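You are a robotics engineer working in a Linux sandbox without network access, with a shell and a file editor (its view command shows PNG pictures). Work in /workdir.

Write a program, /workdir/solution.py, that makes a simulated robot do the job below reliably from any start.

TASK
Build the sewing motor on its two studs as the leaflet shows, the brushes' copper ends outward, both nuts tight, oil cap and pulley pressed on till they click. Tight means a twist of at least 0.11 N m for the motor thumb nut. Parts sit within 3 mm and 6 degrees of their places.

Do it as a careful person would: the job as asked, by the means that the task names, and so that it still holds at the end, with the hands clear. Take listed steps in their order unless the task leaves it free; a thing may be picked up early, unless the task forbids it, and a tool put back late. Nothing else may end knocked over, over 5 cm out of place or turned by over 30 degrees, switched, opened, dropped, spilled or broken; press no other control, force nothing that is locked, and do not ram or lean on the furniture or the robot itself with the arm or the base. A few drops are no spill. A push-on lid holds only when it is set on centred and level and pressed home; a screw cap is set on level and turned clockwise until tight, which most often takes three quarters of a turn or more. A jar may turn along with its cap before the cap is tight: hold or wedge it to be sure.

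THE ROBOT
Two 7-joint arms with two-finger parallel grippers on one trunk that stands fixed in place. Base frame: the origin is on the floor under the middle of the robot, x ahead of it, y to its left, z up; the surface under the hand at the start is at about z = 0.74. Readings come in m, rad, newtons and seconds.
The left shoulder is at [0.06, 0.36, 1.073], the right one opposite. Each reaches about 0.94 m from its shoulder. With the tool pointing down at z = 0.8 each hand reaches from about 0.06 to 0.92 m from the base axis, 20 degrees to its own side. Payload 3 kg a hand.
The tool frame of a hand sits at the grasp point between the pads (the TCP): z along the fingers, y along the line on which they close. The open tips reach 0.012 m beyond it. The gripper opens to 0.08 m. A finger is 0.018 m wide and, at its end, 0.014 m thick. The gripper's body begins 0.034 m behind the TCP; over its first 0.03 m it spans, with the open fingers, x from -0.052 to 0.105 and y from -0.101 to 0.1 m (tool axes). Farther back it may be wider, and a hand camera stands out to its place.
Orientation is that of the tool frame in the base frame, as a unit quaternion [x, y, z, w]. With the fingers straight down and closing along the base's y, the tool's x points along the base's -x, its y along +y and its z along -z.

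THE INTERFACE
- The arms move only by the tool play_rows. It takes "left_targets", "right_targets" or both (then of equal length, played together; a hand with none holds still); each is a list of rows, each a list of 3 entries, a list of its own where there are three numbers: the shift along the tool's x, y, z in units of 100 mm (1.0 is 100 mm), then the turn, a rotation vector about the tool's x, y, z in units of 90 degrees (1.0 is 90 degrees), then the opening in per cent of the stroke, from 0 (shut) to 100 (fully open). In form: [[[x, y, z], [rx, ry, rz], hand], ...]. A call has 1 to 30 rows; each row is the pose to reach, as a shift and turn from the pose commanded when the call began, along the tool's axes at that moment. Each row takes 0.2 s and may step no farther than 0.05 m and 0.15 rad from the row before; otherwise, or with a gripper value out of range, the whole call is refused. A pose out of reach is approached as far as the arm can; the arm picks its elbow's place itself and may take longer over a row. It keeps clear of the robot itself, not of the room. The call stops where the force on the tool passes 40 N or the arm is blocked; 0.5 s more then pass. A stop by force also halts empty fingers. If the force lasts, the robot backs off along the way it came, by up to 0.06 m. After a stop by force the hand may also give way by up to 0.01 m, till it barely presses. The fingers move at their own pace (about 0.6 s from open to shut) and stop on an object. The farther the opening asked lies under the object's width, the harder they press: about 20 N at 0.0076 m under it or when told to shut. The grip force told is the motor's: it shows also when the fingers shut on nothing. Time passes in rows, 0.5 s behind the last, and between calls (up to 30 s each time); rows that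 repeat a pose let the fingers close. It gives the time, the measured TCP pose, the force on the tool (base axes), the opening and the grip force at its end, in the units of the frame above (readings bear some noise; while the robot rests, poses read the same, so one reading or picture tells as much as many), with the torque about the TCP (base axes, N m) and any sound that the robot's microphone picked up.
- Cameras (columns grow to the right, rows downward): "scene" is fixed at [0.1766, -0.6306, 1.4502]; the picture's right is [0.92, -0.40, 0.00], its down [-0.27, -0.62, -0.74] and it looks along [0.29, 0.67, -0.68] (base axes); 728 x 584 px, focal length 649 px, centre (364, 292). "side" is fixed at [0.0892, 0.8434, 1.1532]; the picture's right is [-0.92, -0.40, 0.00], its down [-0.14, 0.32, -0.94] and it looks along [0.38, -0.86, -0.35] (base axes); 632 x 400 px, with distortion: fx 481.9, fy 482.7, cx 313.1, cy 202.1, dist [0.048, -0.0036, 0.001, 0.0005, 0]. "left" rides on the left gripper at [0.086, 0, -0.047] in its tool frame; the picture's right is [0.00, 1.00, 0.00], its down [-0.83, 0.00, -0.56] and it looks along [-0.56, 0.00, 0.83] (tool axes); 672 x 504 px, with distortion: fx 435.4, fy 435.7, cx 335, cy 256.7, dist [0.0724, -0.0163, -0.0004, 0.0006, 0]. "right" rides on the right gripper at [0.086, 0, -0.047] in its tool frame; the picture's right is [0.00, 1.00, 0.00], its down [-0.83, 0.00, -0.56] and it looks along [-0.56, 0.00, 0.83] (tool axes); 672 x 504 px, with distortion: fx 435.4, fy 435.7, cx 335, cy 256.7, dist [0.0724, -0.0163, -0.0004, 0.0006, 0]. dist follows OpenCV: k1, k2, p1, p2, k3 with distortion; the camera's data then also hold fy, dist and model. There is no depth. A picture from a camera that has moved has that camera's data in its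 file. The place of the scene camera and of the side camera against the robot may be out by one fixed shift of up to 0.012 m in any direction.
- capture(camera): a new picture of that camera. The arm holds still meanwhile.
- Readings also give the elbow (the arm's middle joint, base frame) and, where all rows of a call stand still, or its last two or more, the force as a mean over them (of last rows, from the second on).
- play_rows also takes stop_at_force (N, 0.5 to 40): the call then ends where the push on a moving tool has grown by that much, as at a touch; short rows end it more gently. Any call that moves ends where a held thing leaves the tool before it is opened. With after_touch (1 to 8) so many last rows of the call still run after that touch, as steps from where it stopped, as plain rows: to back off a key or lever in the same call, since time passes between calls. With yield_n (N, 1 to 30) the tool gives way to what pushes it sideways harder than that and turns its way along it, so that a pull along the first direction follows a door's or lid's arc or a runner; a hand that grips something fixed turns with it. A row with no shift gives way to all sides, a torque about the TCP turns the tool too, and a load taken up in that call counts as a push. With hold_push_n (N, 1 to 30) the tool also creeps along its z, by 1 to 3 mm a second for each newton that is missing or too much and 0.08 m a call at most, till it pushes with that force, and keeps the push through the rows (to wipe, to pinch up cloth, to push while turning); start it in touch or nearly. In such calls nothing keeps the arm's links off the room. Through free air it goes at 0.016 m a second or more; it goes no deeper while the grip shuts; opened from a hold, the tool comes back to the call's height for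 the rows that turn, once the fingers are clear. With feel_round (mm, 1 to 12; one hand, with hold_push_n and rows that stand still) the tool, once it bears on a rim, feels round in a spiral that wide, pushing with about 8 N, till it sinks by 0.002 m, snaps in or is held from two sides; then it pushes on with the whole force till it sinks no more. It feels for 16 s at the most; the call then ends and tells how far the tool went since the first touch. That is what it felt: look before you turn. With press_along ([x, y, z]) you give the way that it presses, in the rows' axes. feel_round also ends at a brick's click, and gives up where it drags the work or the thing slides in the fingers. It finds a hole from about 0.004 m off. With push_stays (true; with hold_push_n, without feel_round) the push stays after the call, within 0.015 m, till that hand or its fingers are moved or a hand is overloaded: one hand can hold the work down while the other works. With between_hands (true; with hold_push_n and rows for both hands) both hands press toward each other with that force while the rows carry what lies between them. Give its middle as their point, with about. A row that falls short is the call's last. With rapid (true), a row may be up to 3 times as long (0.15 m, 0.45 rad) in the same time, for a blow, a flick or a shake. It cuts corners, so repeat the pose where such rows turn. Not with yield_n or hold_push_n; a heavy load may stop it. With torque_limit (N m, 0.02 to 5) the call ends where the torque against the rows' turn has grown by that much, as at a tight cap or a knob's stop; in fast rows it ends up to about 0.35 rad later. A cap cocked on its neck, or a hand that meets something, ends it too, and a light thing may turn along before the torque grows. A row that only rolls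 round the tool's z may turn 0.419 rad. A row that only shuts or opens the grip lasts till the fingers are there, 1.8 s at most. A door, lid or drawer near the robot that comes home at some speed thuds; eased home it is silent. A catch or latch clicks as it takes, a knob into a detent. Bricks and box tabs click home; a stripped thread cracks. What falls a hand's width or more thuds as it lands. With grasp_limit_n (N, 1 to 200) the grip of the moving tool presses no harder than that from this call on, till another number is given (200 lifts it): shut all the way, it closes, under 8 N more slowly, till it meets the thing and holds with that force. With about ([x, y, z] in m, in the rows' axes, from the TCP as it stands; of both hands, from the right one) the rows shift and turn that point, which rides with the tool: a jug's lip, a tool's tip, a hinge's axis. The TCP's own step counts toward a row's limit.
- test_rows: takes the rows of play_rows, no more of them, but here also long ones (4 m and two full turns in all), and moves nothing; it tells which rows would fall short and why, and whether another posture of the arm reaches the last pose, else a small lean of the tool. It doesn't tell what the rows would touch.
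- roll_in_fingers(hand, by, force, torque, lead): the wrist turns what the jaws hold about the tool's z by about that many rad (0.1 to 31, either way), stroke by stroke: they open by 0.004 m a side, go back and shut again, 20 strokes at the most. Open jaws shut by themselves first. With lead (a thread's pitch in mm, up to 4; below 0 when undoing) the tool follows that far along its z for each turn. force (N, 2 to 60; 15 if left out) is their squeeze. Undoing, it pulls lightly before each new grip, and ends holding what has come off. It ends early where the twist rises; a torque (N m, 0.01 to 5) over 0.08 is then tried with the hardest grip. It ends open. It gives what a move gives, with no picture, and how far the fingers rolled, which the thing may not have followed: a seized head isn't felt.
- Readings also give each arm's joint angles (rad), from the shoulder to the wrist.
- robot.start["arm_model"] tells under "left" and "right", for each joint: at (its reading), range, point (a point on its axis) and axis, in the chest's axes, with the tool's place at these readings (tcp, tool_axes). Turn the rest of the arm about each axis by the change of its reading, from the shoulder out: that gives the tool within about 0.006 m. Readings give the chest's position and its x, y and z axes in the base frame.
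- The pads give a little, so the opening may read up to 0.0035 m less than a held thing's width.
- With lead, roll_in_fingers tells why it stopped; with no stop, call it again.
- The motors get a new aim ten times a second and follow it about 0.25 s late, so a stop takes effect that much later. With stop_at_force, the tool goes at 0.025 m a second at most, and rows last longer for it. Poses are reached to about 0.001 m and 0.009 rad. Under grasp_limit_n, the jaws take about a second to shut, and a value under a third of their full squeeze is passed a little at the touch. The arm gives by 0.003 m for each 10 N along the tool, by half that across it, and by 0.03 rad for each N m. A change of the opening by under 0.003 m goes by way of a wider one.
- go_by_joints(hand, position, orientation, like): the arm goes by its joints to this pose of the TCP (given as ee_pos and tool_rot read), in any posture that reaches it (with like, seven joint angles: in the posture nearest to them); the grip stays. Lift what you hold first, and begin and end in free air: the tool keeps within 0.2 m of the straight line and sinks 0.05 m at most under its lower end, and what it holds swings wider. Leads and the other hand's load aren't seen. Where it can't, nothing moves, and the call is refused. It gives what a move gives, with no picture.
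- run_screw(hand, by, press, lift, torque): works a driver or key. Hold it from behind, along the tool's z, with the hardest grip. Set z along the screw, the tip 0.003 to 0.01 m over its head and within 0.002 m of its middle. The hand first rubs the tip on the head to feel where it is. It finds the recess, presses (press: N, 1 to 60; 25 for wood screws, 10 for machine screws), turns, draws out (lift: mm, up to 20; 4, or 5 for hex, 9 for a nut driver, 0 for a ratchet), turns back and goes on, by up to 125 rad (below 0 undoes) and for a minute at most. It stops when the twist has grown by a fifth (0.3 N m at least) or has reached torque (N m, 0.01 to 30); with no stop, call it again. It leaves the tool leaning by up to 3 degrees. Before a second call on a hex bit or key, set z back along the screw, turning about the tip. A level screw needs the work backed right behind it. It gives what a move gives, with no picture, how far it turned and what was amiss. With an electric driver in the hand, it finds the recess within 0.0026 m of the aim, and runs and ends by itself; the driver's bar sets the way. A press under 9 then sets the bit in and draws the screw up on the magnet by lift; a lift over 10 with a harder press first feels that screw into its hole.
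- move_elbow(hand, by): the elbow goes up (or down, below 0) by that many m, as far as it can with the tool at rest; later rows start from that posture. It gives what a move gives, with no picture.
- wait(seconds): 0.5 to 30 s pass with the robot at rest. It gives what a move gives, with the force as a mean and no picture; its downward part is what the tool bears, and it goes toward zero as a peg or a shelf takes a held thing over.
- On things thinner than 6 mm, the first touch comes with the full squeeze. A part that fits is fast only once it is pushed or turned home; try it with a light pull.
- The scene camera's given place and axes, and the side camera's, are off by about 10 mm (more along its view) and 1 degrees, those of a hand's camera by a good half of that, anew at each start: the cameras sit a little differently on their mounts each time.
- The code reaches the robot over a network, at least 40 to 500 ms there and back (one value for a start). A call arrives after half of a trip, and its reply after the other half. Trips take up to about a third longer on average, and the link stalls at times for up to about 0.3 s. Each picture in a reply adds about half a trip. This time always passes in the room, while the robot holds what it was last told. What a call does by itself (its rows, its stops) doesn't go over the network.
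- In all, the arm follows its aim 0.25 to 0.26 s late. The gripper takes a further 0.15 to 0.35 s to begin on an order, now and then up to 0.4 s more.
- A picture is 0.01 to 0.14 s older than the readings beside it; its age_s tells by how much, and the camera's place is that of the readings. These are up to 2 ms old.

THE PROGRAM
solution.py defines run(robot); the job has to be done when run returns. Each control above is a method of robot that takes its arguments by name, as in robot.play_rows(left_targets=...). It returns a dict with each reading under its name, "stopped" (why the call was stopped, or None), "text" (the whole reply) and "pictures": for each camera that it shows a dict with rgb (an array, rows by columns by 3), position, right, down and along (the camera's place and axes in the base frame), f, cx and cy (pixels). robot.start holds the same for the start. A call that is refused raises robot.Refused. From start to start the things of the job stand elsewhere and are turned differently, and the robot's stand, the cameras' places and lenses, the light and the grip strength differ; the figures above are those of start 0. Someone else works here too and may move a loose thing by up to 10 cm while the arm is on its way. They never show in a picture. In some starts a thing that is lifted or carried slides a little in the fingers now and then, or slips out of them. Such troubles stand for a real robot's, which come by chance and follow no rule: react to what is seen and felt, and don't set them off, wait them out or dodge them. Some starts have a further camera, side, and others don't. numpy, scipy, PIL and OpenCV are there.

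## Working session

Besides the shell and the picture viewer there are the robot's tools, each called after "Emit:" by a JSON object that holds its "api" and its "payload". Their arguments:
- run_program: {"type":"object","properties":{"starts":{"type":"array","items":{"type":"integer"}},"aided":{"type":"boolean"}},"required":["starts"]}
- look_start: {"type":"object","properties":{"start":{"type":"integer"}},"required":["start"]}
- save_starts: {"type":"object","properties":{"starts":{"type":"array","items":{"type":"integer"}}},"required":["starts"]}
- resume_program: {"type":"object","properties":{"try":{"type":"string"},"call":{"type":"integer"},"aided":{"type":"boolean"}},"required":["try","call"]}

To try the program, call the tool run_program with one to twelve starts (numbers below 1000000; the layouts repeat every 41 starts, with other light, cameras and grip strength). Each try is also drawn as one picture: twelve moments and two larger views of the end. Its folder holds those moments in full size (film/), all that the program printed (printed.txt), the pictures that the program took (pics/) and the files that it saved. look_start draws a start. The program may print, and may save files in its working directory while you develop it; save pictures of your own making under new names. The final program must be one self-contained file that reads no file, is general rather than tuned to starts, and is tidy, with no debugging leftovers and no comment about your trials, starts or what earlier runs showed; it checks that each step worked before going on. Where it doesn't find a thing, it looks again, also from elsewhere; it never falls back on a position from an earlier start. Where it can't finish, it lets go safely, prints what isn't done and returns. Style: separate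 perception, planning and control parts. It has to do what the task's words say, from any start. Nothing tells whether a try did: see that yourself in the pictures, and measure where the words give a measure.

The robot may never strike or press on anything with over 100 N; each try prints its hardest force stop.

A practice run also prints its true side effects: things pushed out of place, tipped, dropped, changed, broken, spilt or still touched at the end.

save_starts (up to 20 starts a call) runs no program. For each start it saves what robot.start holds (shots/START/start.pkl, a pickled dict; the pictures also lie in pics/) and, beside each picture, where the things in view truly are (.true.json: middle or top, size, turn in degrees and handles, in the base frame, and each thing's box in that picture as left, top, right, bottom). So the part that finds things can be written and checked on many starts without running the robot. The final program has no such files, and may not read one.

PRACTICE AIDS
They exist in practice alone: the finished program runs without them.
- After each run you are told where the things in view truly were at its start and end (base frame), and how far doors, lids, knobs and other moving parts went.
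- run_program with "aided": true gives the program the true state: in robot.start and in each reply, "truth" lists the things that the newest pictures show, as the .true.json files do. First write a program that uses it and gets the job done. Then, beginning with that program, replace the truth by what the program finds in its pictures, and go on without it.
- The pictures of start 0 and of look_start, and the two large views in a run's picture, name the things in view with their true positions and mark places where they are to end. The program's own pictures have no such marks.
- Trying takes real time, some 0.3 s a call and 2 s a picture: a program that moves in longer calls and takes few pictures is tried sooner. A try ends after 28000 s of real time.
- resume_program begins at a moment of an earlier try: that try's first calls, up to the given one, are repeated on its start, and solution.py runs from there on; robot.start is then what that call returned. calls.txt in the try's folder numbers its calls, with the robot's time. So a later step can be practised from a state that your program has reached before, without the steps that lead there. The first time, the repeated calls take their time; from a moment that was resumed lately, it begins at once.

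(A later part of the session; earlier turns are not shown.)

```bash
cd /workdir; wc -l src/*.py; cat dev/build.sh; cat src/n_job.py
```

```text
    36 src/a_head.py
   256 src/b_geom.py
   229 src/c_kit.py
   227 src/d_view.py
   113 src/e1_calib.py
   313 src/e2_find.py
   194 src/e3_track.py
   105 src/f_kin.py
   142 src/g_room.py
   136 src/h_route.py
   437 src/i_grip.py
   163 src/k_arm.py
   222 src/m_bench.py
   398 src/n_job.py
  2971 total
#!/bin/bash
# build.sh [dev [extra.py]] : concatenates src (and the hooks) into solution.py
cd /workdir; cat src/*.py > solution.py
if [ "$1" = dev ]; then cat dev/hooks.py $2 >> solution.py; fi
python -c "import ast;ast.parse(open('solution.py').read())" && wc -l solution.py


# ======================================================================================
# The job: taking, setting down and fitting parts
# ======================================================================================

LIGHTLY, GENTLY, FIRMLY, SNAPPING = 3, 7, 11, 26
SEATED, TIGHT, TIGHTER = 0.08, 0.115, 0.14
NUT_OPENING = 0.024
SNAP_ON = (CAP, PULLEY)
GIVE, PAD_GIVE = 0.15 * MM, 1.1 * MM
# Where a blocked part is tried next: rings of places round the first one (mm), some with a twist to either side (degrees).
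PECKS = [np.r_[radius * MM * turn(Z * (radius + 2 * np.pi * (k * stride % count) / count)) @ X, Z * twist * DEG * (-1) ** k]
         for radius, count, stride, twist in ((0.7, 5, 2, 0), (0.5, 5, 2, 0.9), (1.3, 8, 3, 0), (1.0, 7, 2, 0.9), (2.1, 11, 4, 0))
         for k in range(count)]


class Builder:
    """Works through the leaflet; faults lists what it couldn't make sure of."""

    def __init__(self, bench):
        self.bench, self.room, self.motor = bench, bench.room, bench.motor
        self.faults, self.tightened = [], set()

    def take(self, plan):
        """Picks a part up; False if a close look shows that it doesn't lie as was planned for."""
        arm, part, room = plan.arm, plan.part, self.room
        self.bench.make_way_for(arm)
        arm.travel(room, plan.pick.hover, plan.pick.posture, plan.pick.opening)
        found = resight(room, arm.look(), part)
        if found is None:
            arm.missed.append(plan.pick.hover)
            self.bench.doubt(part)
            return False
        found.pose = turned_like(found, part.pose)
        room.parts[room.parts.index(part)] = found
        distance, angle = gap_between(squared(found) @ plan.hold.tool, plan.pick.pose)
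        pick = distance < 0.005 and angle < 7 * DEG and next(picks(room, arm, found, [plan.hold]), None)
        if not pick:
            return False
        self.close_on(arm, found, pick, plan.hold)
        felt = min(look_alikes(part.kind), key=lambda kind: abs(PINCHES[kind][0].width - PAD_GIVE - arm.width))
        if felt is not part.kind and not plan.hold.askew:
            arm.withdraw()
            self.bench.examine(found, [felt])
            return False
        self.lift(arm, found, pick, plan.hold)
        return True

    def close_on(self, arm, part, pick, hold):
        """Comes down round a part and grips it."""
        part.sure = part.on_peg
        arm.move(pick.hover @ frame(Z * 0.01), opening=pick.opening)
        arm.way_out = pick.opening, pick.hover
        arm.move(pick.pose, pace=0.01, stop_at_force=GENTLY)
        arm.wait()
        if gap_between(pick.pose, arm.pose)[0] > 0.0028:
            arm.missed.append(pick.hover)
            raise Trouble("the fingers didn't get round the %s" % part.kind.name, part.middle)
        for _ in range(4):
            miss = (pick.pose - arm.pose)[:3, 3]
            if np.linalg.norm(miss[:2]) < 0.7 * MM:
                break
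            arm.shift(miss, pick.pose[2, 3])
        arm.grip(0)
        if not (0.003 if hold.askew else hold.width - 0.004) < arm.width < hold.width + 0.0025:
            arm.missed.append(pick.hover)
            raise Trouble("the grip on the %s is %.1f mm wide" % (part.kind.name, arm.width / MM), part.middle)

    def lift(self, arm, part, pick, hold):
        """Measures how a part that has been gripped sits in the hand, and takes it off the ground."""
        self.room.lift(part)
        arm.load = Load(part.kind, inverse(arm.pose) @ part.pose, arm.width)
        arm.load.in_hand = measure_gripped(arm.look(), part, hold.askew)
        arm.way_out = pick.opening, pick.hover if part.on_peg else shifted(arm.aim, Z * 0.04)
        arm.withdraw()

    def check_hold(self, arm, view, most):
        """Measures the load anew; False if it has slid in the fingers by more than most, or turned."""
        load = arm.load
        before, load.in_hand = load.in_hand, measure_load(view, load, self.motor.parts)
        distance, angle = slide_between(load.shape, before, load.in_hand)
        return distance < most and angle < 3 * DEG and abs(arm.width - load.width) < 0.0025

    def set_down(self, arm, hold=None, put=None, down=None):
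        """Sets the load down as planned; without a plan, on a free spot and much as it hangs."""
        for _ in range(3):
            put, down = (put, down) if put else plan_unloading(self.room, arm, self.motor, hold)
            arm.travel(self.room, put.hover, put.posture)
            opening, arm.load.width = put.opening, arm.width
            if self.check_hold(arm, arm.look(), 0.002):
                break
            put = None
        self.let_go(arm, down, opening)

    def let_go(self, arm, down, opening):
        """Lowers the load to about the pose down, and opens."""
        load = arm.load
        in_stand = load.kind is ARMATURE and tilt_of(down) < 50 * DEG
        mark = np.zeros(3) if in_stand else load.shape.middle
        goal = shifted(arm.aim, apply(down, mark) - apply(arm.pose @ load.in_hand, mark))
        arm.way_out = opening, shifted(goal, Z * 0.04)
        arm.go(shifted(goal, Z * 0.02))
        if not in_stand:
            arm.move(shifted(goal, Z * -0.0015), pace=0.003, stop_at_force=LIGHTLY)
        elif not self.push_home(arm, goal[2, 3], GENTLY, near=0.55 * STAND_DEPTH):
            raise Trouble("the armature didn't go into its stand")
        arm.grip(opening)
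        sure = load.shape.radius > SMALL and tilt_of(down) < 0.5 * DEG
        self.room.parts.append(Part(load.kind, settled(self.room, load.shape, down), in_stand, sure))
        arm.withdraw()

    def free_hand(self, arm):
        """Takes a hand clear and sets down what it holds: straight below, if it gets to no better place."""
        arm.withdraw()
        try:
            if arm.load:
                self.set_down(arm)
        except Trouble:
            down = arm.load and plan_lowering(self.room, arm)
            if down is None:
                raise
            self.let_go(arm, down, min(arm.width + 0.006, FULL_OPENING))

    def stroke(self, plan, force):
        """Makes the moves of a push, with no more than that force."""
        arm, start = plan.arm, plan.start
        self.bench.make_way_for(arm)
        arm.travel(self.room, start.hover, start.posture, start.opening)
        arm.way_out = start.opening, start.hover
        arm.missed.append(start.hover)
        if arm.move(start.pose, pace=0.005, stop_at_force=GENTLY):
            self.motor.was_pushed |= plan.part.kind is BASE
            arm.move(shifted(start.pose, plan.way), pace=0.0025, stop_at_force=force)
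            arm.move(start.pose, pace=0.015, stop_at_force=GENTLY)
        arm.withdraw()

    def push_along(self, plan):
        """Pushes a loose part or the motor along the ground, and looks where it has got to."""
        arm, part = plan.arm, plan.part
        self.stroke(plan, SNAPPING if part.kind is BASE else LIGHTLY)
        if part.kind is BASE:
            self.bench.find_motor(arm)
        else:
            self.room.parts.remove(part)
        self.bench.look_near(part.middle + plan.way)

    @staticmethod
    def push_home(arm, height, force, deeper=0.0015, near=0.002):
        """Lowers the load till the tool is near height; True if it gets there. Where it is blocked, it pecks round about."""
        centre, least, pecks = arm.aim, np.inf, iter(PECKS)
        for _ in range(len(PECKS) + 12):
            arm.move(at_height(arm.aim, height - deeper), pace=0.005, stop_at_force=force)
            short = arm.pose[2, 3] - height
            if short < near:
                return True
            if short < least - 0.001:
                centre, least, pecks = shifted(arm.aim, GIVE * arm.force), short, iter(PECKS)
            peck, above = next(pecks, None), arm.pose[2, 3] + 0.002
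            if peck is None:
                break
            arm.play([(at_height(pose, above), arm.opening) for pose in (arm.aim, nudged(centre, peck))])
        return False

    def sight_motor(self, arm, step):
        """Looks at the load and the motor together: the shift that brings the load over its way in, and whether the base was clear to see."""
        view = arm.look()
        if not self.check_hold(arm, view, 3.5 * step.play):
            raise Trouble("the %s has slid in the fingers" % step.name)
        seen = measure_motor(view, self.motor, arm.load)
        if step.kind is BRUSH:
            measure_plate(view, self.motor, arm.load)
        if step.over_shaft and (view.tool @ arm.load.in_hand)[2, 3] > step.entry + 0.015:
            measure_shaft(view, self.motor, arm.load)
        return (self.motor.way_in(step)[:3, 3] - (view.tool @ arm.load.in_hand)[:3, 3]) * [1, 1, 0], seen

    def line_up(self, arm, step):
        """Brings the load to just over its way in; gives the opening that will free it."""
        for made_sure in (False, True):
            half, seat = plan_seating(self.room, arm, self.motor, step)
            arm.travel(self.room, seat.hover, seat.posture)
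            miss, seen = self.sight_motor(arm, step)
            if made_sure or (seen and np.linalg.norm(miss) < 0.015):
                break
            self.bench.find_motor(arm)
        heading = wrap(yaw_of(self.motor.way_in(step)) + half * np.pi - yaw_of(arm.aim))
        over = nudged(arm.aim, np.r_[miss, Z * heading])
        arm.go(over)
        arm.way_out = seat.opening, over
        height = max(step.entry + 0.003 + arm.load.in_hand[2, 3], LOWEST_BETWEEN_STUDS)
        low = self.push_home(arm, height, GENTLY, 0)
        for tries in range(14 if low else 0):
            miss = self.sight_motor(arm, step)[0]
            if low and np.linalg.norm(miss) < step.play * (1 + tries / 10):
                return seat.opening
            low = arm.shift(miss, height)
        arm.missed.append(seat.hover)
        raise Trouble("the %s can't be lined up" % step.name)

    def insert(self, arm, step):
        """Brings the load home from just over its way in; True if the hand has felt it arrive, False if it has to drop the rest."""
        hang = arm.load.in_hand[2, 3]
        height = self.motor.seat(step)[2, 3] + hang
        if step.kind in SNAP_ON:
            arrived = self.push_home(arm, height + 0.003, FIRMLY, 0)
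            if arrived:
                arm.move(at_height(arm.aim, height - 0.007), pace=0.002, stop_at_force=SNAPPING)
        elif step.kind is NUT:
            arrived = self.push_home(arm, height + 0.0045, 5)
            if arrived:
                self.screw_down(arm, step)
        elif arm.aim[2, 3] > LOWEST_BETWEEN_STUDS + 0.001:
            if step.over_shaft and self.push_home(arm, step.entry + hang - 0.006, FIRMLY, 0):
                arm.move(shifted(arm.aim, (self.motor.seat(step) - self.motor.way_in(step))[:3, 3]), stop_at_force=GENTLY)
            arrived = self.push_home(arm, max(height, LOWEST_BETWEEN_STUDS + 0.0015), FIRMLY)
        else:
            return False
        if not arrived:
            raise Trouble("the %s didn't go in" % step.name)
        return True

    def screw_down(self, arm, step):
        """Runs a nut that stands on its stud down stroke by stroke till it is seated, and twists it tight."""
        arm.grip(NUT_OPENING)
        view = arm.look()
        measure_motor(view, self.motor)
        seat = self.motor.seat(step)
        miss = (seat - view.tool)[:3, 3] + Z * (step.tips + FINGER_TIP)
        middle = nudged(arm.aim, np.r_[miss, Z * wrap(yaw_of(seat) - yaw_of(arm.aim), np.pi)])
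        start = middle @ upright((0, 0, 0), -STROKE / 2)

        def stopped_by(twist, angle=STROKE, pace=10 * DEG):
            """Grips the nut anew and turns it by one stroke, by pace a row; True if it resists with that twist."""
            centred = nearest_on([start, start @ upright((0, 0, 0), STROKE)], arm.aim)
            arm.play([(pose, NUT_OPENING) for pose in (arm.aim, centred, *line_between(centred, start, 5), start)] + [(start, 0)])
            if not 0.012 < arm.width < 0.021:
                raise Slipped("the fingers lost the %s" % step.name, middle[:3, 3])
            turned = line_between(arm.aim, start @ upright(Z * 0.0008, angle), round(angle / pace))
            return not arm.play([(pose, 0) for pose in turned], torque_limit=twist)

        seated = any(stopped_by(SEATED) and stopped_by(SEATED, 40 * DEG, 4 * DEG) for _ in range(50))
        if seated and (sum(stopped_by(TIGHTER, 40 * DEG, 2 * DEG) for _ in range(3)) > 1 or stopped_by(TIGHT, 40 * DEG, 2 * DEG)):
            self.tightened.add(step)
        arm.grip(NUT_OPENING)
        arm.move(middle)

    def drive_home(self, arm, step):
        """Goes back to a part of the motor: to screw a nut down, or to press on any other part with the fingertips."""
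        opening, tips = (NUT_OPENING + 0.004, step.tips) if step.kind is NUT else (step.straddle, 0)
        planned, seat = self.motor.seat(step), plan_seating(self.room, arm, self.motor, step)[1]
        arm.travel(self.room, seat.hover, seat.posture, opening)
        measure_motor(arm.look(), self.motor)
        over = shifted(arm.aim, (self.motor.way_in(step) - planned)[:3, 3] * [1, 1, 0])
        arm.go(over)
        arm.way_out = opening, over
        height = max(planned[2, 3] + tips + FINGER_TIP, LOWEST_BETWEEN_STUDS)
        force = SNAPPING if step.kind in SNAP_ON else FIRMLY
        if arm.move(at_height(over, height), pace=0.005, stop_at_force=force) and step.kind is NUT:
            self.screw_down(arm, step)

    def is_fast(self, arm, step):
        """Whether a nut has been felt to be tight, or a part that snaps on has been heard to; the others only rest in place."""
        return step in self.tightened if step.kind is NUT else step.kind not in SNAP_ON or "snap" in arm.heard

    def fit(self, arm, step):
        """Puts the load on the motor, and makes sure that it sits in its place."""
        view, felt, place, arm.heard = None, False, self.motor.base.middle, ""
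        try:
            opening = self.line_up(arm, step)
            felt = self.insert(arm, step)
            arm.grip(0.021 if step.kind is BRUSH else min(opening, arm.width + 0.009))
            arm.way_out = arm.opening, arm.way_out[1]
            arm.move(shifted(arm.aim, Z * min(0.045, arm.way_out[1][2, 3] - arm.aim[2, 3])), pace=0.015)
            view = arm.look()
        except Trouble as trouble:
            if arm.load or np.linalg.norm((arm.pose[:3, 3] - place)[:2]) > 0.05:
                raise
            print("%s: %s" % (step.name, trouble))
        arm.withdraw()
        for pressed in range(3):
            part = self.bench.inspect(arm, step, view)
            if part.merit < (0.12 if felt else LIKELY):
                raise Trouble("the %s isn't in its place" % step.name, place)
            home = self.motor.is_home(part, step) and self.is_fast(arm, step)
            if home or pressed == 2:
                break
            view = None
            try:
                if step.may_cock:
                    self.stroke(plan_stroking(self.room, arm, self.motor, step, part), GENTLY)
                else:
                    self.drive_home(arm, step)
            except Trouble as trouble:
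                print("%s: %s" % (step.name, trouble))
            arm.withdraw()
        if not home:
            self.faults.append("the %s doesn't seem to be home%s" % (step.name, " and tight" * (step.kind is NUT)))
        self.motor.parts.append(part)
        self.room.parts.append(part)

    def transfer(self, plan, step=None):
        """Carries out a plan; True if that has fitted the step's part."""
        if isinstance(plan, Push):
            self.push_along(plan)
        elif not plan.part.sure:
            self.bench.examine(plan.part)
        elif self.take(plan):
            if not plan.put:
                self.fit(plan.arm, step)
                return True
            self.set_down(plan.arm, plan.hold, plan.put, plan.down)
        return False

    def uncover(self, kind):
        """Moves a large part elsewhere (the armature: into its stand), and looks where it lay."""
        for part in self.bench.examined(kind):
            plan = None if part.on_peg else plan_shift(self.room, self.bench.arms, self.motor, part, kind is ARMATURE)
            if plan:
                self.transfer(plan)
                self.bench.look_near(part.middle)

    def searches(self, missing):
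        """Ways to find a part of a missing kind, in the order in which to try them."""
        alikes = functools.partial(self.bench.examine_look_alikes, missing)
        looks = [functools.partial(self.bench.look_everywhere, turn_number) for turn_number in range(4)]
        moves = [functools.partial(self.uncover, kind) for kind in (ARMATURE, SHIELD, PLATE, FIELD)]
        return iter([alikes, looks[0], moves[0], *looks[1:3], *moves[1:], looks[3]])

    def recover(self, trouble):
        """Frees the hands after a trouble, and looks at what it may have changed."""
        for arm in self.bench.arms:
            self.free_hand(arm)
        if trouble.place is not None:
            self.bench.look_near(trouble.place)

    def complete(self, step):
        """Tries till a step is done; False if it can't be."""
        trouble, told, searches = None, [], self.searches(step.kind)
        for _ in range(40):
            try:
                if trouble:
                    self.recover(trouble)
                    trouble = None
                if self.bench.loose(step.kind):
                    if self.attempt(step):
                        return True
                elif search := next(searches, None):
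                    search()
                else:
                    print("%s: it isn't to be found" % step.name)
                    break
            except Trouble as error:
                print("%s: %s" % (step.name, error))
                trouble = error
                told.append(str(error))
                if told.count(told[-1]) > 5:
                    break
        return False

    def attempt(self, step):
        """One move towards fitting a step's part; True if it is then fitted."""
        parts = self.bench.examined(step.kind)
        return bool(parts) and self.transfer(plan_step(self.room, self.bench.arms, self.motor, step, parts), step)

    def clear_away(self):
        """Sets down what the hands still hold, and takes them clear of the work."""
        for arm in sorted(self.bench.arms, key=lambda arm: arm.parked):
            for _ in range(3):
                try:
                    self.free_hand(arm)
                    arm.park(self.room)
                except Trouble as trouble:
                    print(trouble)


def build(bench):
    """Fits the parts that are still missing, and tells what is left undone."""
    builder = Builder(bench)
    try:
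        for step in STEPS[len(bench.motor.parts) - 1:]:
            if not builder.complete(step):
                break
    finally:
        builder.clear_away()
        undone = builder.faults + ["the %s isn't fitted" % step.name for step in STEPS[len(bench.motor.parts) - 1:]]
        print("Not done: " + "; ".join(undone) if undone else "The motor is built.")


def run(robot):
    bench = Bench(robot)
    for heading in (0, 90, 45):
        try:
            bench.survey(heading * DEG)
        except Trouble as trouble:
            print(trouble)
        else:
            return build(bench)
    print("Not done: nothing is fitted, since the board and the motor's base weren't found.")
```

```bash
cd /workdir; cat src/a_head.py src/c_kit.py
```

```text
"""Builds the sewing motor on its two studs, in the order of the leaflet.

Sections: geometry (frames and part shapes), perception (pictures, finding and measuring parts),
planning (reach and clearance), control (arm moves) and the job itself.
Lengths are in metres; the part drawings are in millimetres.
"""
import functools
import heapq
import itertools

import cv2
import numpy as np
from scipy import ndimage, optimize
from scipy.spatial.transform import Rotation

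MM = 0.001
DEG = np.pi / 180
TABLE_Z = 0.740
BOARD_Z = 0.752
X, Y, Z = np.eye(3)


class Trouble(Exception):
    """A step went wrong in a way that a new attempt may cure; round place, things may no longer lie as they did."""

    def __init__(self, text, place=None):
        super().__init__(text)
        self.place = place


class Slipped(Trouble):
    """A held part has left the fingers."""


def first(options):
    return next(filter(None, options), None)


# ======================================================================================
# The hand, the bench and the parts
# ======================================================================================

FULL_OPENING, FINGER_TIP = 0.08, 0.012
BOARD_HALF = np.array([0.153, 0.399])
BOARD_GREEN = np.array([88, 120, 95])
LEAFLET_HALF, LEAFLET_LEAN, LEAFLET_TOP = 0.2125, 22 * DEG, 1.02
BIN_FRONT, BIN_SIDE, BIN_TOP = 0.075, 0.405, 0.8005
TABLE_FRONT, TABLE_HALF = -0.2, 0.8
SHOULDERS = np.array([[0.06, 0.36], [0.06, -0.36]])
STUD = 26.5
STUD_TOP = BOARD_Z + 0.146
LOWEST_BETWEEN_STUDS = BOARD_Z + 0.0585
STROKE = 100 * DEG
STAND_DEPTH = 12 * MM

# Each colour is a line between two tints (log red / green, log blue / green), from shade to shine.
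PALETTE = {"board": [(-0.33, -0.24), (-0.26, -0.18)], "table": [(0.17, -0.25), (0.27, -0.36)],
           "dark": [(0.02, 0.02), (-0.12, -0.08)], "steel": [(0.02, 0.02), (-0.14, -0.1)],
           "cream": [(0, -0.03), (0.05, -0.16)], "brass": [(0.02, -0.3), (0.5, -1.15)],
           "resin": [(0.15, -0.03), (0.6, -0.28)], "copper": [(0.36, -0.36), (0.65, -0.85)],
           "red": [(0.55, -0.05), (1, -0.1)], "blue": [(-0.14, 0.22), (-0.35, 0.55)]}


def hand_boxes(opening, load=None):
    """The hand and its load (points) as boxes in the tool frame (n x 2 x 3); the first three are a finger, and y counts both ways."""
    if load is not None:
        return np.vstack([hand_boxes(opening), [[load.min(0) * [1, 0, 1], [load[:, 0].max(), np.abs(load[:, 1]).max(), load[:, 2].max()]]]])
    h = opening / 2 / MM
    return MM * np.array([[(-9.5, h, -5), (9.5, h + 14.5, 12.2)],
                          [(-10.5, h, -14), (10.5, h + 20.5, -5)],
                          [(-12, h, -34), (12, h + 26, -14)],
                          [(-23, 0, -90), (23, 104, -32)],
                          [(-55, 0, -85), (-23, 19, -42)],
                          [(78, 0, -95), (108, 17, -50)],
                          [(60, 0, -95), (114, 17, -60)],
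                          [(23, 0, -105), (60, 9, -74)],
                          [(-39, 0, -110), (39, 39, -86)],
                          [(-52, 0, -200), (52, 52, -104)]])


def box_corners(boxes):
    picks = np.array(list(itertools.product((0, 1), repeat=3)))
    corners = np.where(picks, boxes[:, None, 1], boxes[:, None, 0]).reshape(-1, 3)
    return np.vstack([corners, corners * [1, -1, 1]])


def housing(z, x=(-35, 35), bores=(), inset=0.0):
    """A slice of the motor's outline: a disc with two flats."""
    return Block(x, (inset - 26.9, 26.9 - inset), z, 33.9 - inset, bores)


def cheeks(z, gap, hole=None):
    return [housing(z, sorted((s * gap, s * 35)), [(s * STUD, 0, hole, z[1] - z[0])] if hole else []) for s in (1, -1)]


def bores(middle, depth):
    return [(0, 0, middle, depth), (STUD, 0, 3.15, depth), (-STUD, 0, 3.15, depth)]


def tube(outer, inner, height):
    return Lathe([(inner, 0), (outer, 0), (outer, height), (inner, height)])


def brush_holder(s):
    return ([Block(sorted((t * 3.8, t * 5.8)), sorted((s * 9.8, s * 27)), (2.7, 6.7)) for t in (1, -1)]
            + [Block((-3.8, 3.8), sorted((s * 25.3, s * 27)), (2.7, 6.7)),
               Block((-3.8, 3.8), sorted((s * 9.8, s * 11.2)), (2.7, 5.2))])


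def coil(s):
    return [Block(sorted((t * 8, t * 14)), sorted((s * 16, s * 22)), (41.5, 47.5), plain=True) for t in (1, -1)] + [
        Block((-8, 8), sorted((s * 19.5, s * 24.5)), (41.5, 47.5), plain=True)]


UP, DOWN = np.eye(3), turn(Y * np.pi)
ON_X, ON_X_TOO, ON_Y = turn(Y * np.pi / 2), turn(Y * -np.pi / 2), turn(X * -np.pi / 2)


class Kind:
    """A sort of part: its shape and colours, the ways it may lie, and the turn after which it looks the same."""

    def __init__(self, name, solids, colours, rests=(UP,), period=0.0):
        self.name, self.shape, self.colours, self.rests, self.period = name, Shape(*solids), colours, rests, period


BASE = Kind("motor base", [Block((-54.3, 54.3), (-44.3, 44.3), (0.3, 21.6)), housing((21.6, 31.6), bores=[(0, 0, 8.5, 6.1)]),
                           *cheeks((31.6, 41.8), 19.2),
                           *[Lathe([(0, 41.8), (2.4, 41.8), (2.4, 144.8, 0), (1.6, 146), (0, 146)], (x, 0))
                             for x in (STUD, -STUD)]], ["dark", "steel"], period=np.pi)
BUSH = Kind("bearing bush", [Lathe([(3.9, 2.2), (4.85, 0), (7, 0), (7.95, 1.1), (7.95, 12.9), (7, 14), (4.85, 14), (3.9, 11.8)])],
            ["brass"], (UP, ON_X))
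WICK = Kind("oil wick", [tube(14, 8.5, 6.8)], ["cream"])
PLATE = Kind("brush plate", [housing((0, 2.7), bores=[(0, 0, 9.4, 2.7)]), *cheeks((2.7, 15.9), 19.1, 3),
                             *brush_holder(1), *brush_holder(-1)], ["resin", "brass"], (UP, DOWN, ON_Y), np.pi)
BRUSH = Kind("carbon brush", [Block((-2.9, 2.9), (5.2, 7.9), (0, 11.8)),
                              Prism([(5.2, 0), (5.2, 11.8), (-7.8, 11.8), (-7.8, 3.3), (-5.3, 3.3), (-5.3, 0)], 2.9)],
             ["dark", "copper"], (UP, ON_X, ON_X_TOO, DOWN), 2 * np.pi)
COPPER_END = MM * np.array([(x, 6.55, z) for x in (-1.5, 0, 1.5) for z in (-0.1, 11.9)]
                           + [(x, 6.55, z) for x in (-3, 3) for z in (4, 6, 8, 10)])
FIELD = Kind("field stack", [housing((0, 41.5), bores=bores(18.3, 41.5)), *coil(1), *coil(-1)], ["dark", "copper"],
             (UP, ON_Y), np.pi)
ARMATURE = Kind("armature", [Lathe([(0, 0), (1.9, 0), (3.1, 1.5, 0), (3.1, 12), (5.2, 12), (7.8, 18.9), (7.8, 30), (15.4, 34, 0),
                                    (16.9, 38), (16.9, 67), (13.3, 73.2, 0), (5.4, 75), (5.4, 78), (3.1, 78), (3.1, 120.5, 0),
                                    (1.9, 122), (0, 122)])], ["dark", "steel", "copper"], (ON_X,))
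FAN = Kind("fan", [Lathe([(3.4, 0), (19.8, 0, 0), (19.8, 0.9), (6.45, 0.9, 0), (6.45, 8.5), (3.4, 8.5)])], ["cream"], (UP, DOWN))
WASHER = Kind("thrust washer", [tube(7.95, 3.4, 3.5)], ["red"])
SHIELD = Kind("upper shield", [housing((19.2, 24.6), bores=bores(8.7, 5.4), inset=0.3), *cheeks((0, 19.2), 20.8)], ["dark"],
              (UP, DOWN, ON_Y), np.pi)
CAP = Kind("oil cap", [Lathe([(15.4, 0), (16.9, 0), (16.9, 7.5), (16, 10), (4, 10), (4, 8.5), (15.4, 8.5)])], ["steel"],
           (UP, DOWN, ON_X))
SLEEVE = Kind("stud sleeve", [tube(5.85, 2.85, 9.9)], ["blue"], (UP, ON_X))
NUT = Kind("thumb nut", [Lathe([(2.75, 0.8, 0), (3.4, 0), (5.35, 0), (5.35, 4.9), (8.9, 4.9), (8.9, 12.8), (7.9, 13.9), (2.75, 13.9)])],
           ["brass"], (UP, DOWN, ON_X))
PULLEY = Kind("pulley", [Lathe([(0, 11, 0), (3.2, 11, 0), (3.2, 1.2), (4.3, 0), (10.95, 0), (10.95, 2), (6.85, 5), (6.85, 7.1, 0),
                                (10.95, 10), (10.95, 14.2), (9.5, 15.8), (0, 15.8)])], ["steel"], (UP, DOWN, ON_X))
STAND = Kind("armature stand", [Lathe([(3.8, 0), (20, 0), (20, 14), (3.8, 14)])], ["table"])
EMPTY_PEG = Kind("empty peg", [Lathe([(0, 0), (12, 0), (12, 9), (3, 9), (3, 20), (0, 20)])], ["table"])

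# What sits on the board's own pegs: where, and how high its underside is (board frame, mm).
PEGS = [(FAN, (-15, -125, 6)), (WASHER, (-15, -195, 9)), (WICK, (-95, 186, 6)), (WICK, (-95, -186, 6)),
        (SLEEVE, (-95, -250, 4)), (SLEEVE, (-95, -310, 4)), (STAND, (40, 255, 0))]
LOOSE = [FIELD, PLATE, SHIELD, ARMATURE, CAP, PULLEY, NUT, NUT, BUSH, BUSH, BRUSH, BRUSH]


def look_alikes(kind):
    return next((group for group in ([BUSH, NUT], [CAP, PULLEY]) if kind in group), [kind])


class Part:
    """One thing of a kind, with its pose in the base frame. Unless it is sure, it needs a closer look before it is taken."""

    def __init__(self, kind, pose, on_peg=False, sure=False):
        self.kind, self.shape, self.pose, self.on_peg = kind, kind.shape, pose, on_peg
        self.merit, self.sure = 0.0, sure or on_peg

    @property
    def middle(self):
        return apply(self.pose, self.shape.middle)

    @property
    def top(self):
        return apply(self.pose, self.shape.points)[:, 2].max()

    @property
    def bottom(self):
        return apply(self.pose, self.shape.points)[:, 2].min()

    @property
    def footprint(self):
        """How far it reaches from its middle, seen from above."""
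        return np.linalg.norm((apply(self.pose, self.shape.points) - self.middle)[:, :2], axis=1).max()


def turned_like(part, pose):
    """A part's pose, turned about its own axis as near to the given one as its symmetry allows."""
    change, period = yaw_of(inverse(part.pose) @ pose), part.kind.period
    return part.pose @ upright((0, 0, 0), np.round(change / period) * period if period else change)


class Step:
    """One part of the leaflet, with heights in millimetres over the board.

    seat is where its underside belongs, and entry how high that is when it begins to slip over or into something.
    The fingertips hold it tips over its underside, and lead ahead of the tool's middle, which keeps the hand off the studs.
    They press on its top with an opening of straddle, and it has to be lined up within play.
    """

    def __init__(self, name, kind, seat, entry, tips, straddle, yaw=0, lead=0, width=0, play=0.6):
        self.name, self.kind, self.seat, self.entry = name, kind, upright(np.array(seat) * MM, yaw * DEG), BOARD_Z + entry * MM
        self.tips, self.straddle, self.lead, self.width, self.play = np.array([tips, straddle, lead, width, play]) * MM
        self.over_shaft = entry > 148
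        self.may_cock = kind is BUSH and not self.over_shaft


STEPS = [Step("lower bush", BUSH, (0, 0, 25), 31.6, 9.5, 0, lead=1, play=0.28),
         Step("lower wick", WICK, (0, 0, 31.6), 39, 2.3, 18, lead=1, play=0.4),
         Step("brush plate", PLATE, (0, 0, 42), 146, 1.2, 20, lead=1),
         Step("first brush", BRUSH, (0, 17, 44.8), 48.7, 5.5, 0, lead=1, play=0.3),
         Step("second brush", BRUSH, (0, -17, 44.8), 48.7, 5.5, 0, yaw=180, lead=1, play=0.3),
         Step("field stack", FIELD, (0, 0, 58), 146, 22, 38, lead=1),
         Step("armature", ARMATURE, (0, 0, 27), 100, 99, 0, width=6.2),
         Step("fan", FAN, (0, 0, 104.8), 149, 0.5, 9),
         Step("thrust washer", WASHER, (0, 0, 113.6), 149, 0.3, 9),
         Step("upper shield", SHIELD, (0, 0, 100), 146, 13, 20),
         Step("upper bush", BUSH, (0, 0, 118.5), 149, 8, 9),
         Step("upper wick", WICK, (0, 0, 125), 132.5, 1.2, 18),
         Step("oil cap", CAP, (0, 0, 125), 149, 2.5, 12),
         Step("first sleeve", SLEEVE, (STUD, 0, 125), 146, 3, 7.5),
         Step("second sleeve", SLEEVE, (-STUD, 0, 125), 146, 3, 7.5),
         Step("first nut", NUT, (STUD, 0, 135), 146, 5, 7.5),
         Step("second nut", NUT, (-STUD, 0, 135), 146, 5, 7.5),
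         Step("pulley", PULLEY, (0, 0, 137), 149, 6, 0)]


class Motor:
    """The base and what has been fitted on it."""

    def __init__(self, base):
        self.base, self.parts, self.was_pushed = base, [base], False

    def last(self, kind):
        return [part for part in self.parts if part.kind is kind][-1]

    def seat(self, step):
        return self.base.pose @ step.seat

    def way_in(self, step):
        """The seat, moved to where the part stands that guides this one in."""
        seat = self.seat(step)
        if step.kind is BRUSH:
            return self.last(PLATE).pose @ frame(Z * (BOARD_Z - self.last(PLATE).pose[2, 3])) @ step.seat
        if step.kind is WICK:
            seat[:2, 3] = self.last(BUSH).middle[:2]
        if step.over_shaft:
            seat[:2, 3] = apply(self.last(ARMATURE).pose, Z * ARMATURE.shape.high[2])[:2]
        return seat

    def is_home(self, part, step):
        return part.pose[2, 3] - self.seat(step)[2, 3] < 2.5 * MM and tilt_of(part.pose) < 8 * DEG

    def move_to(self, pose):
        change = pose @ inverse(self.base.pose)
        for part in self.parts[1:]:
            part.pose = change @ part.pose
        self.base.pose = pose
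```

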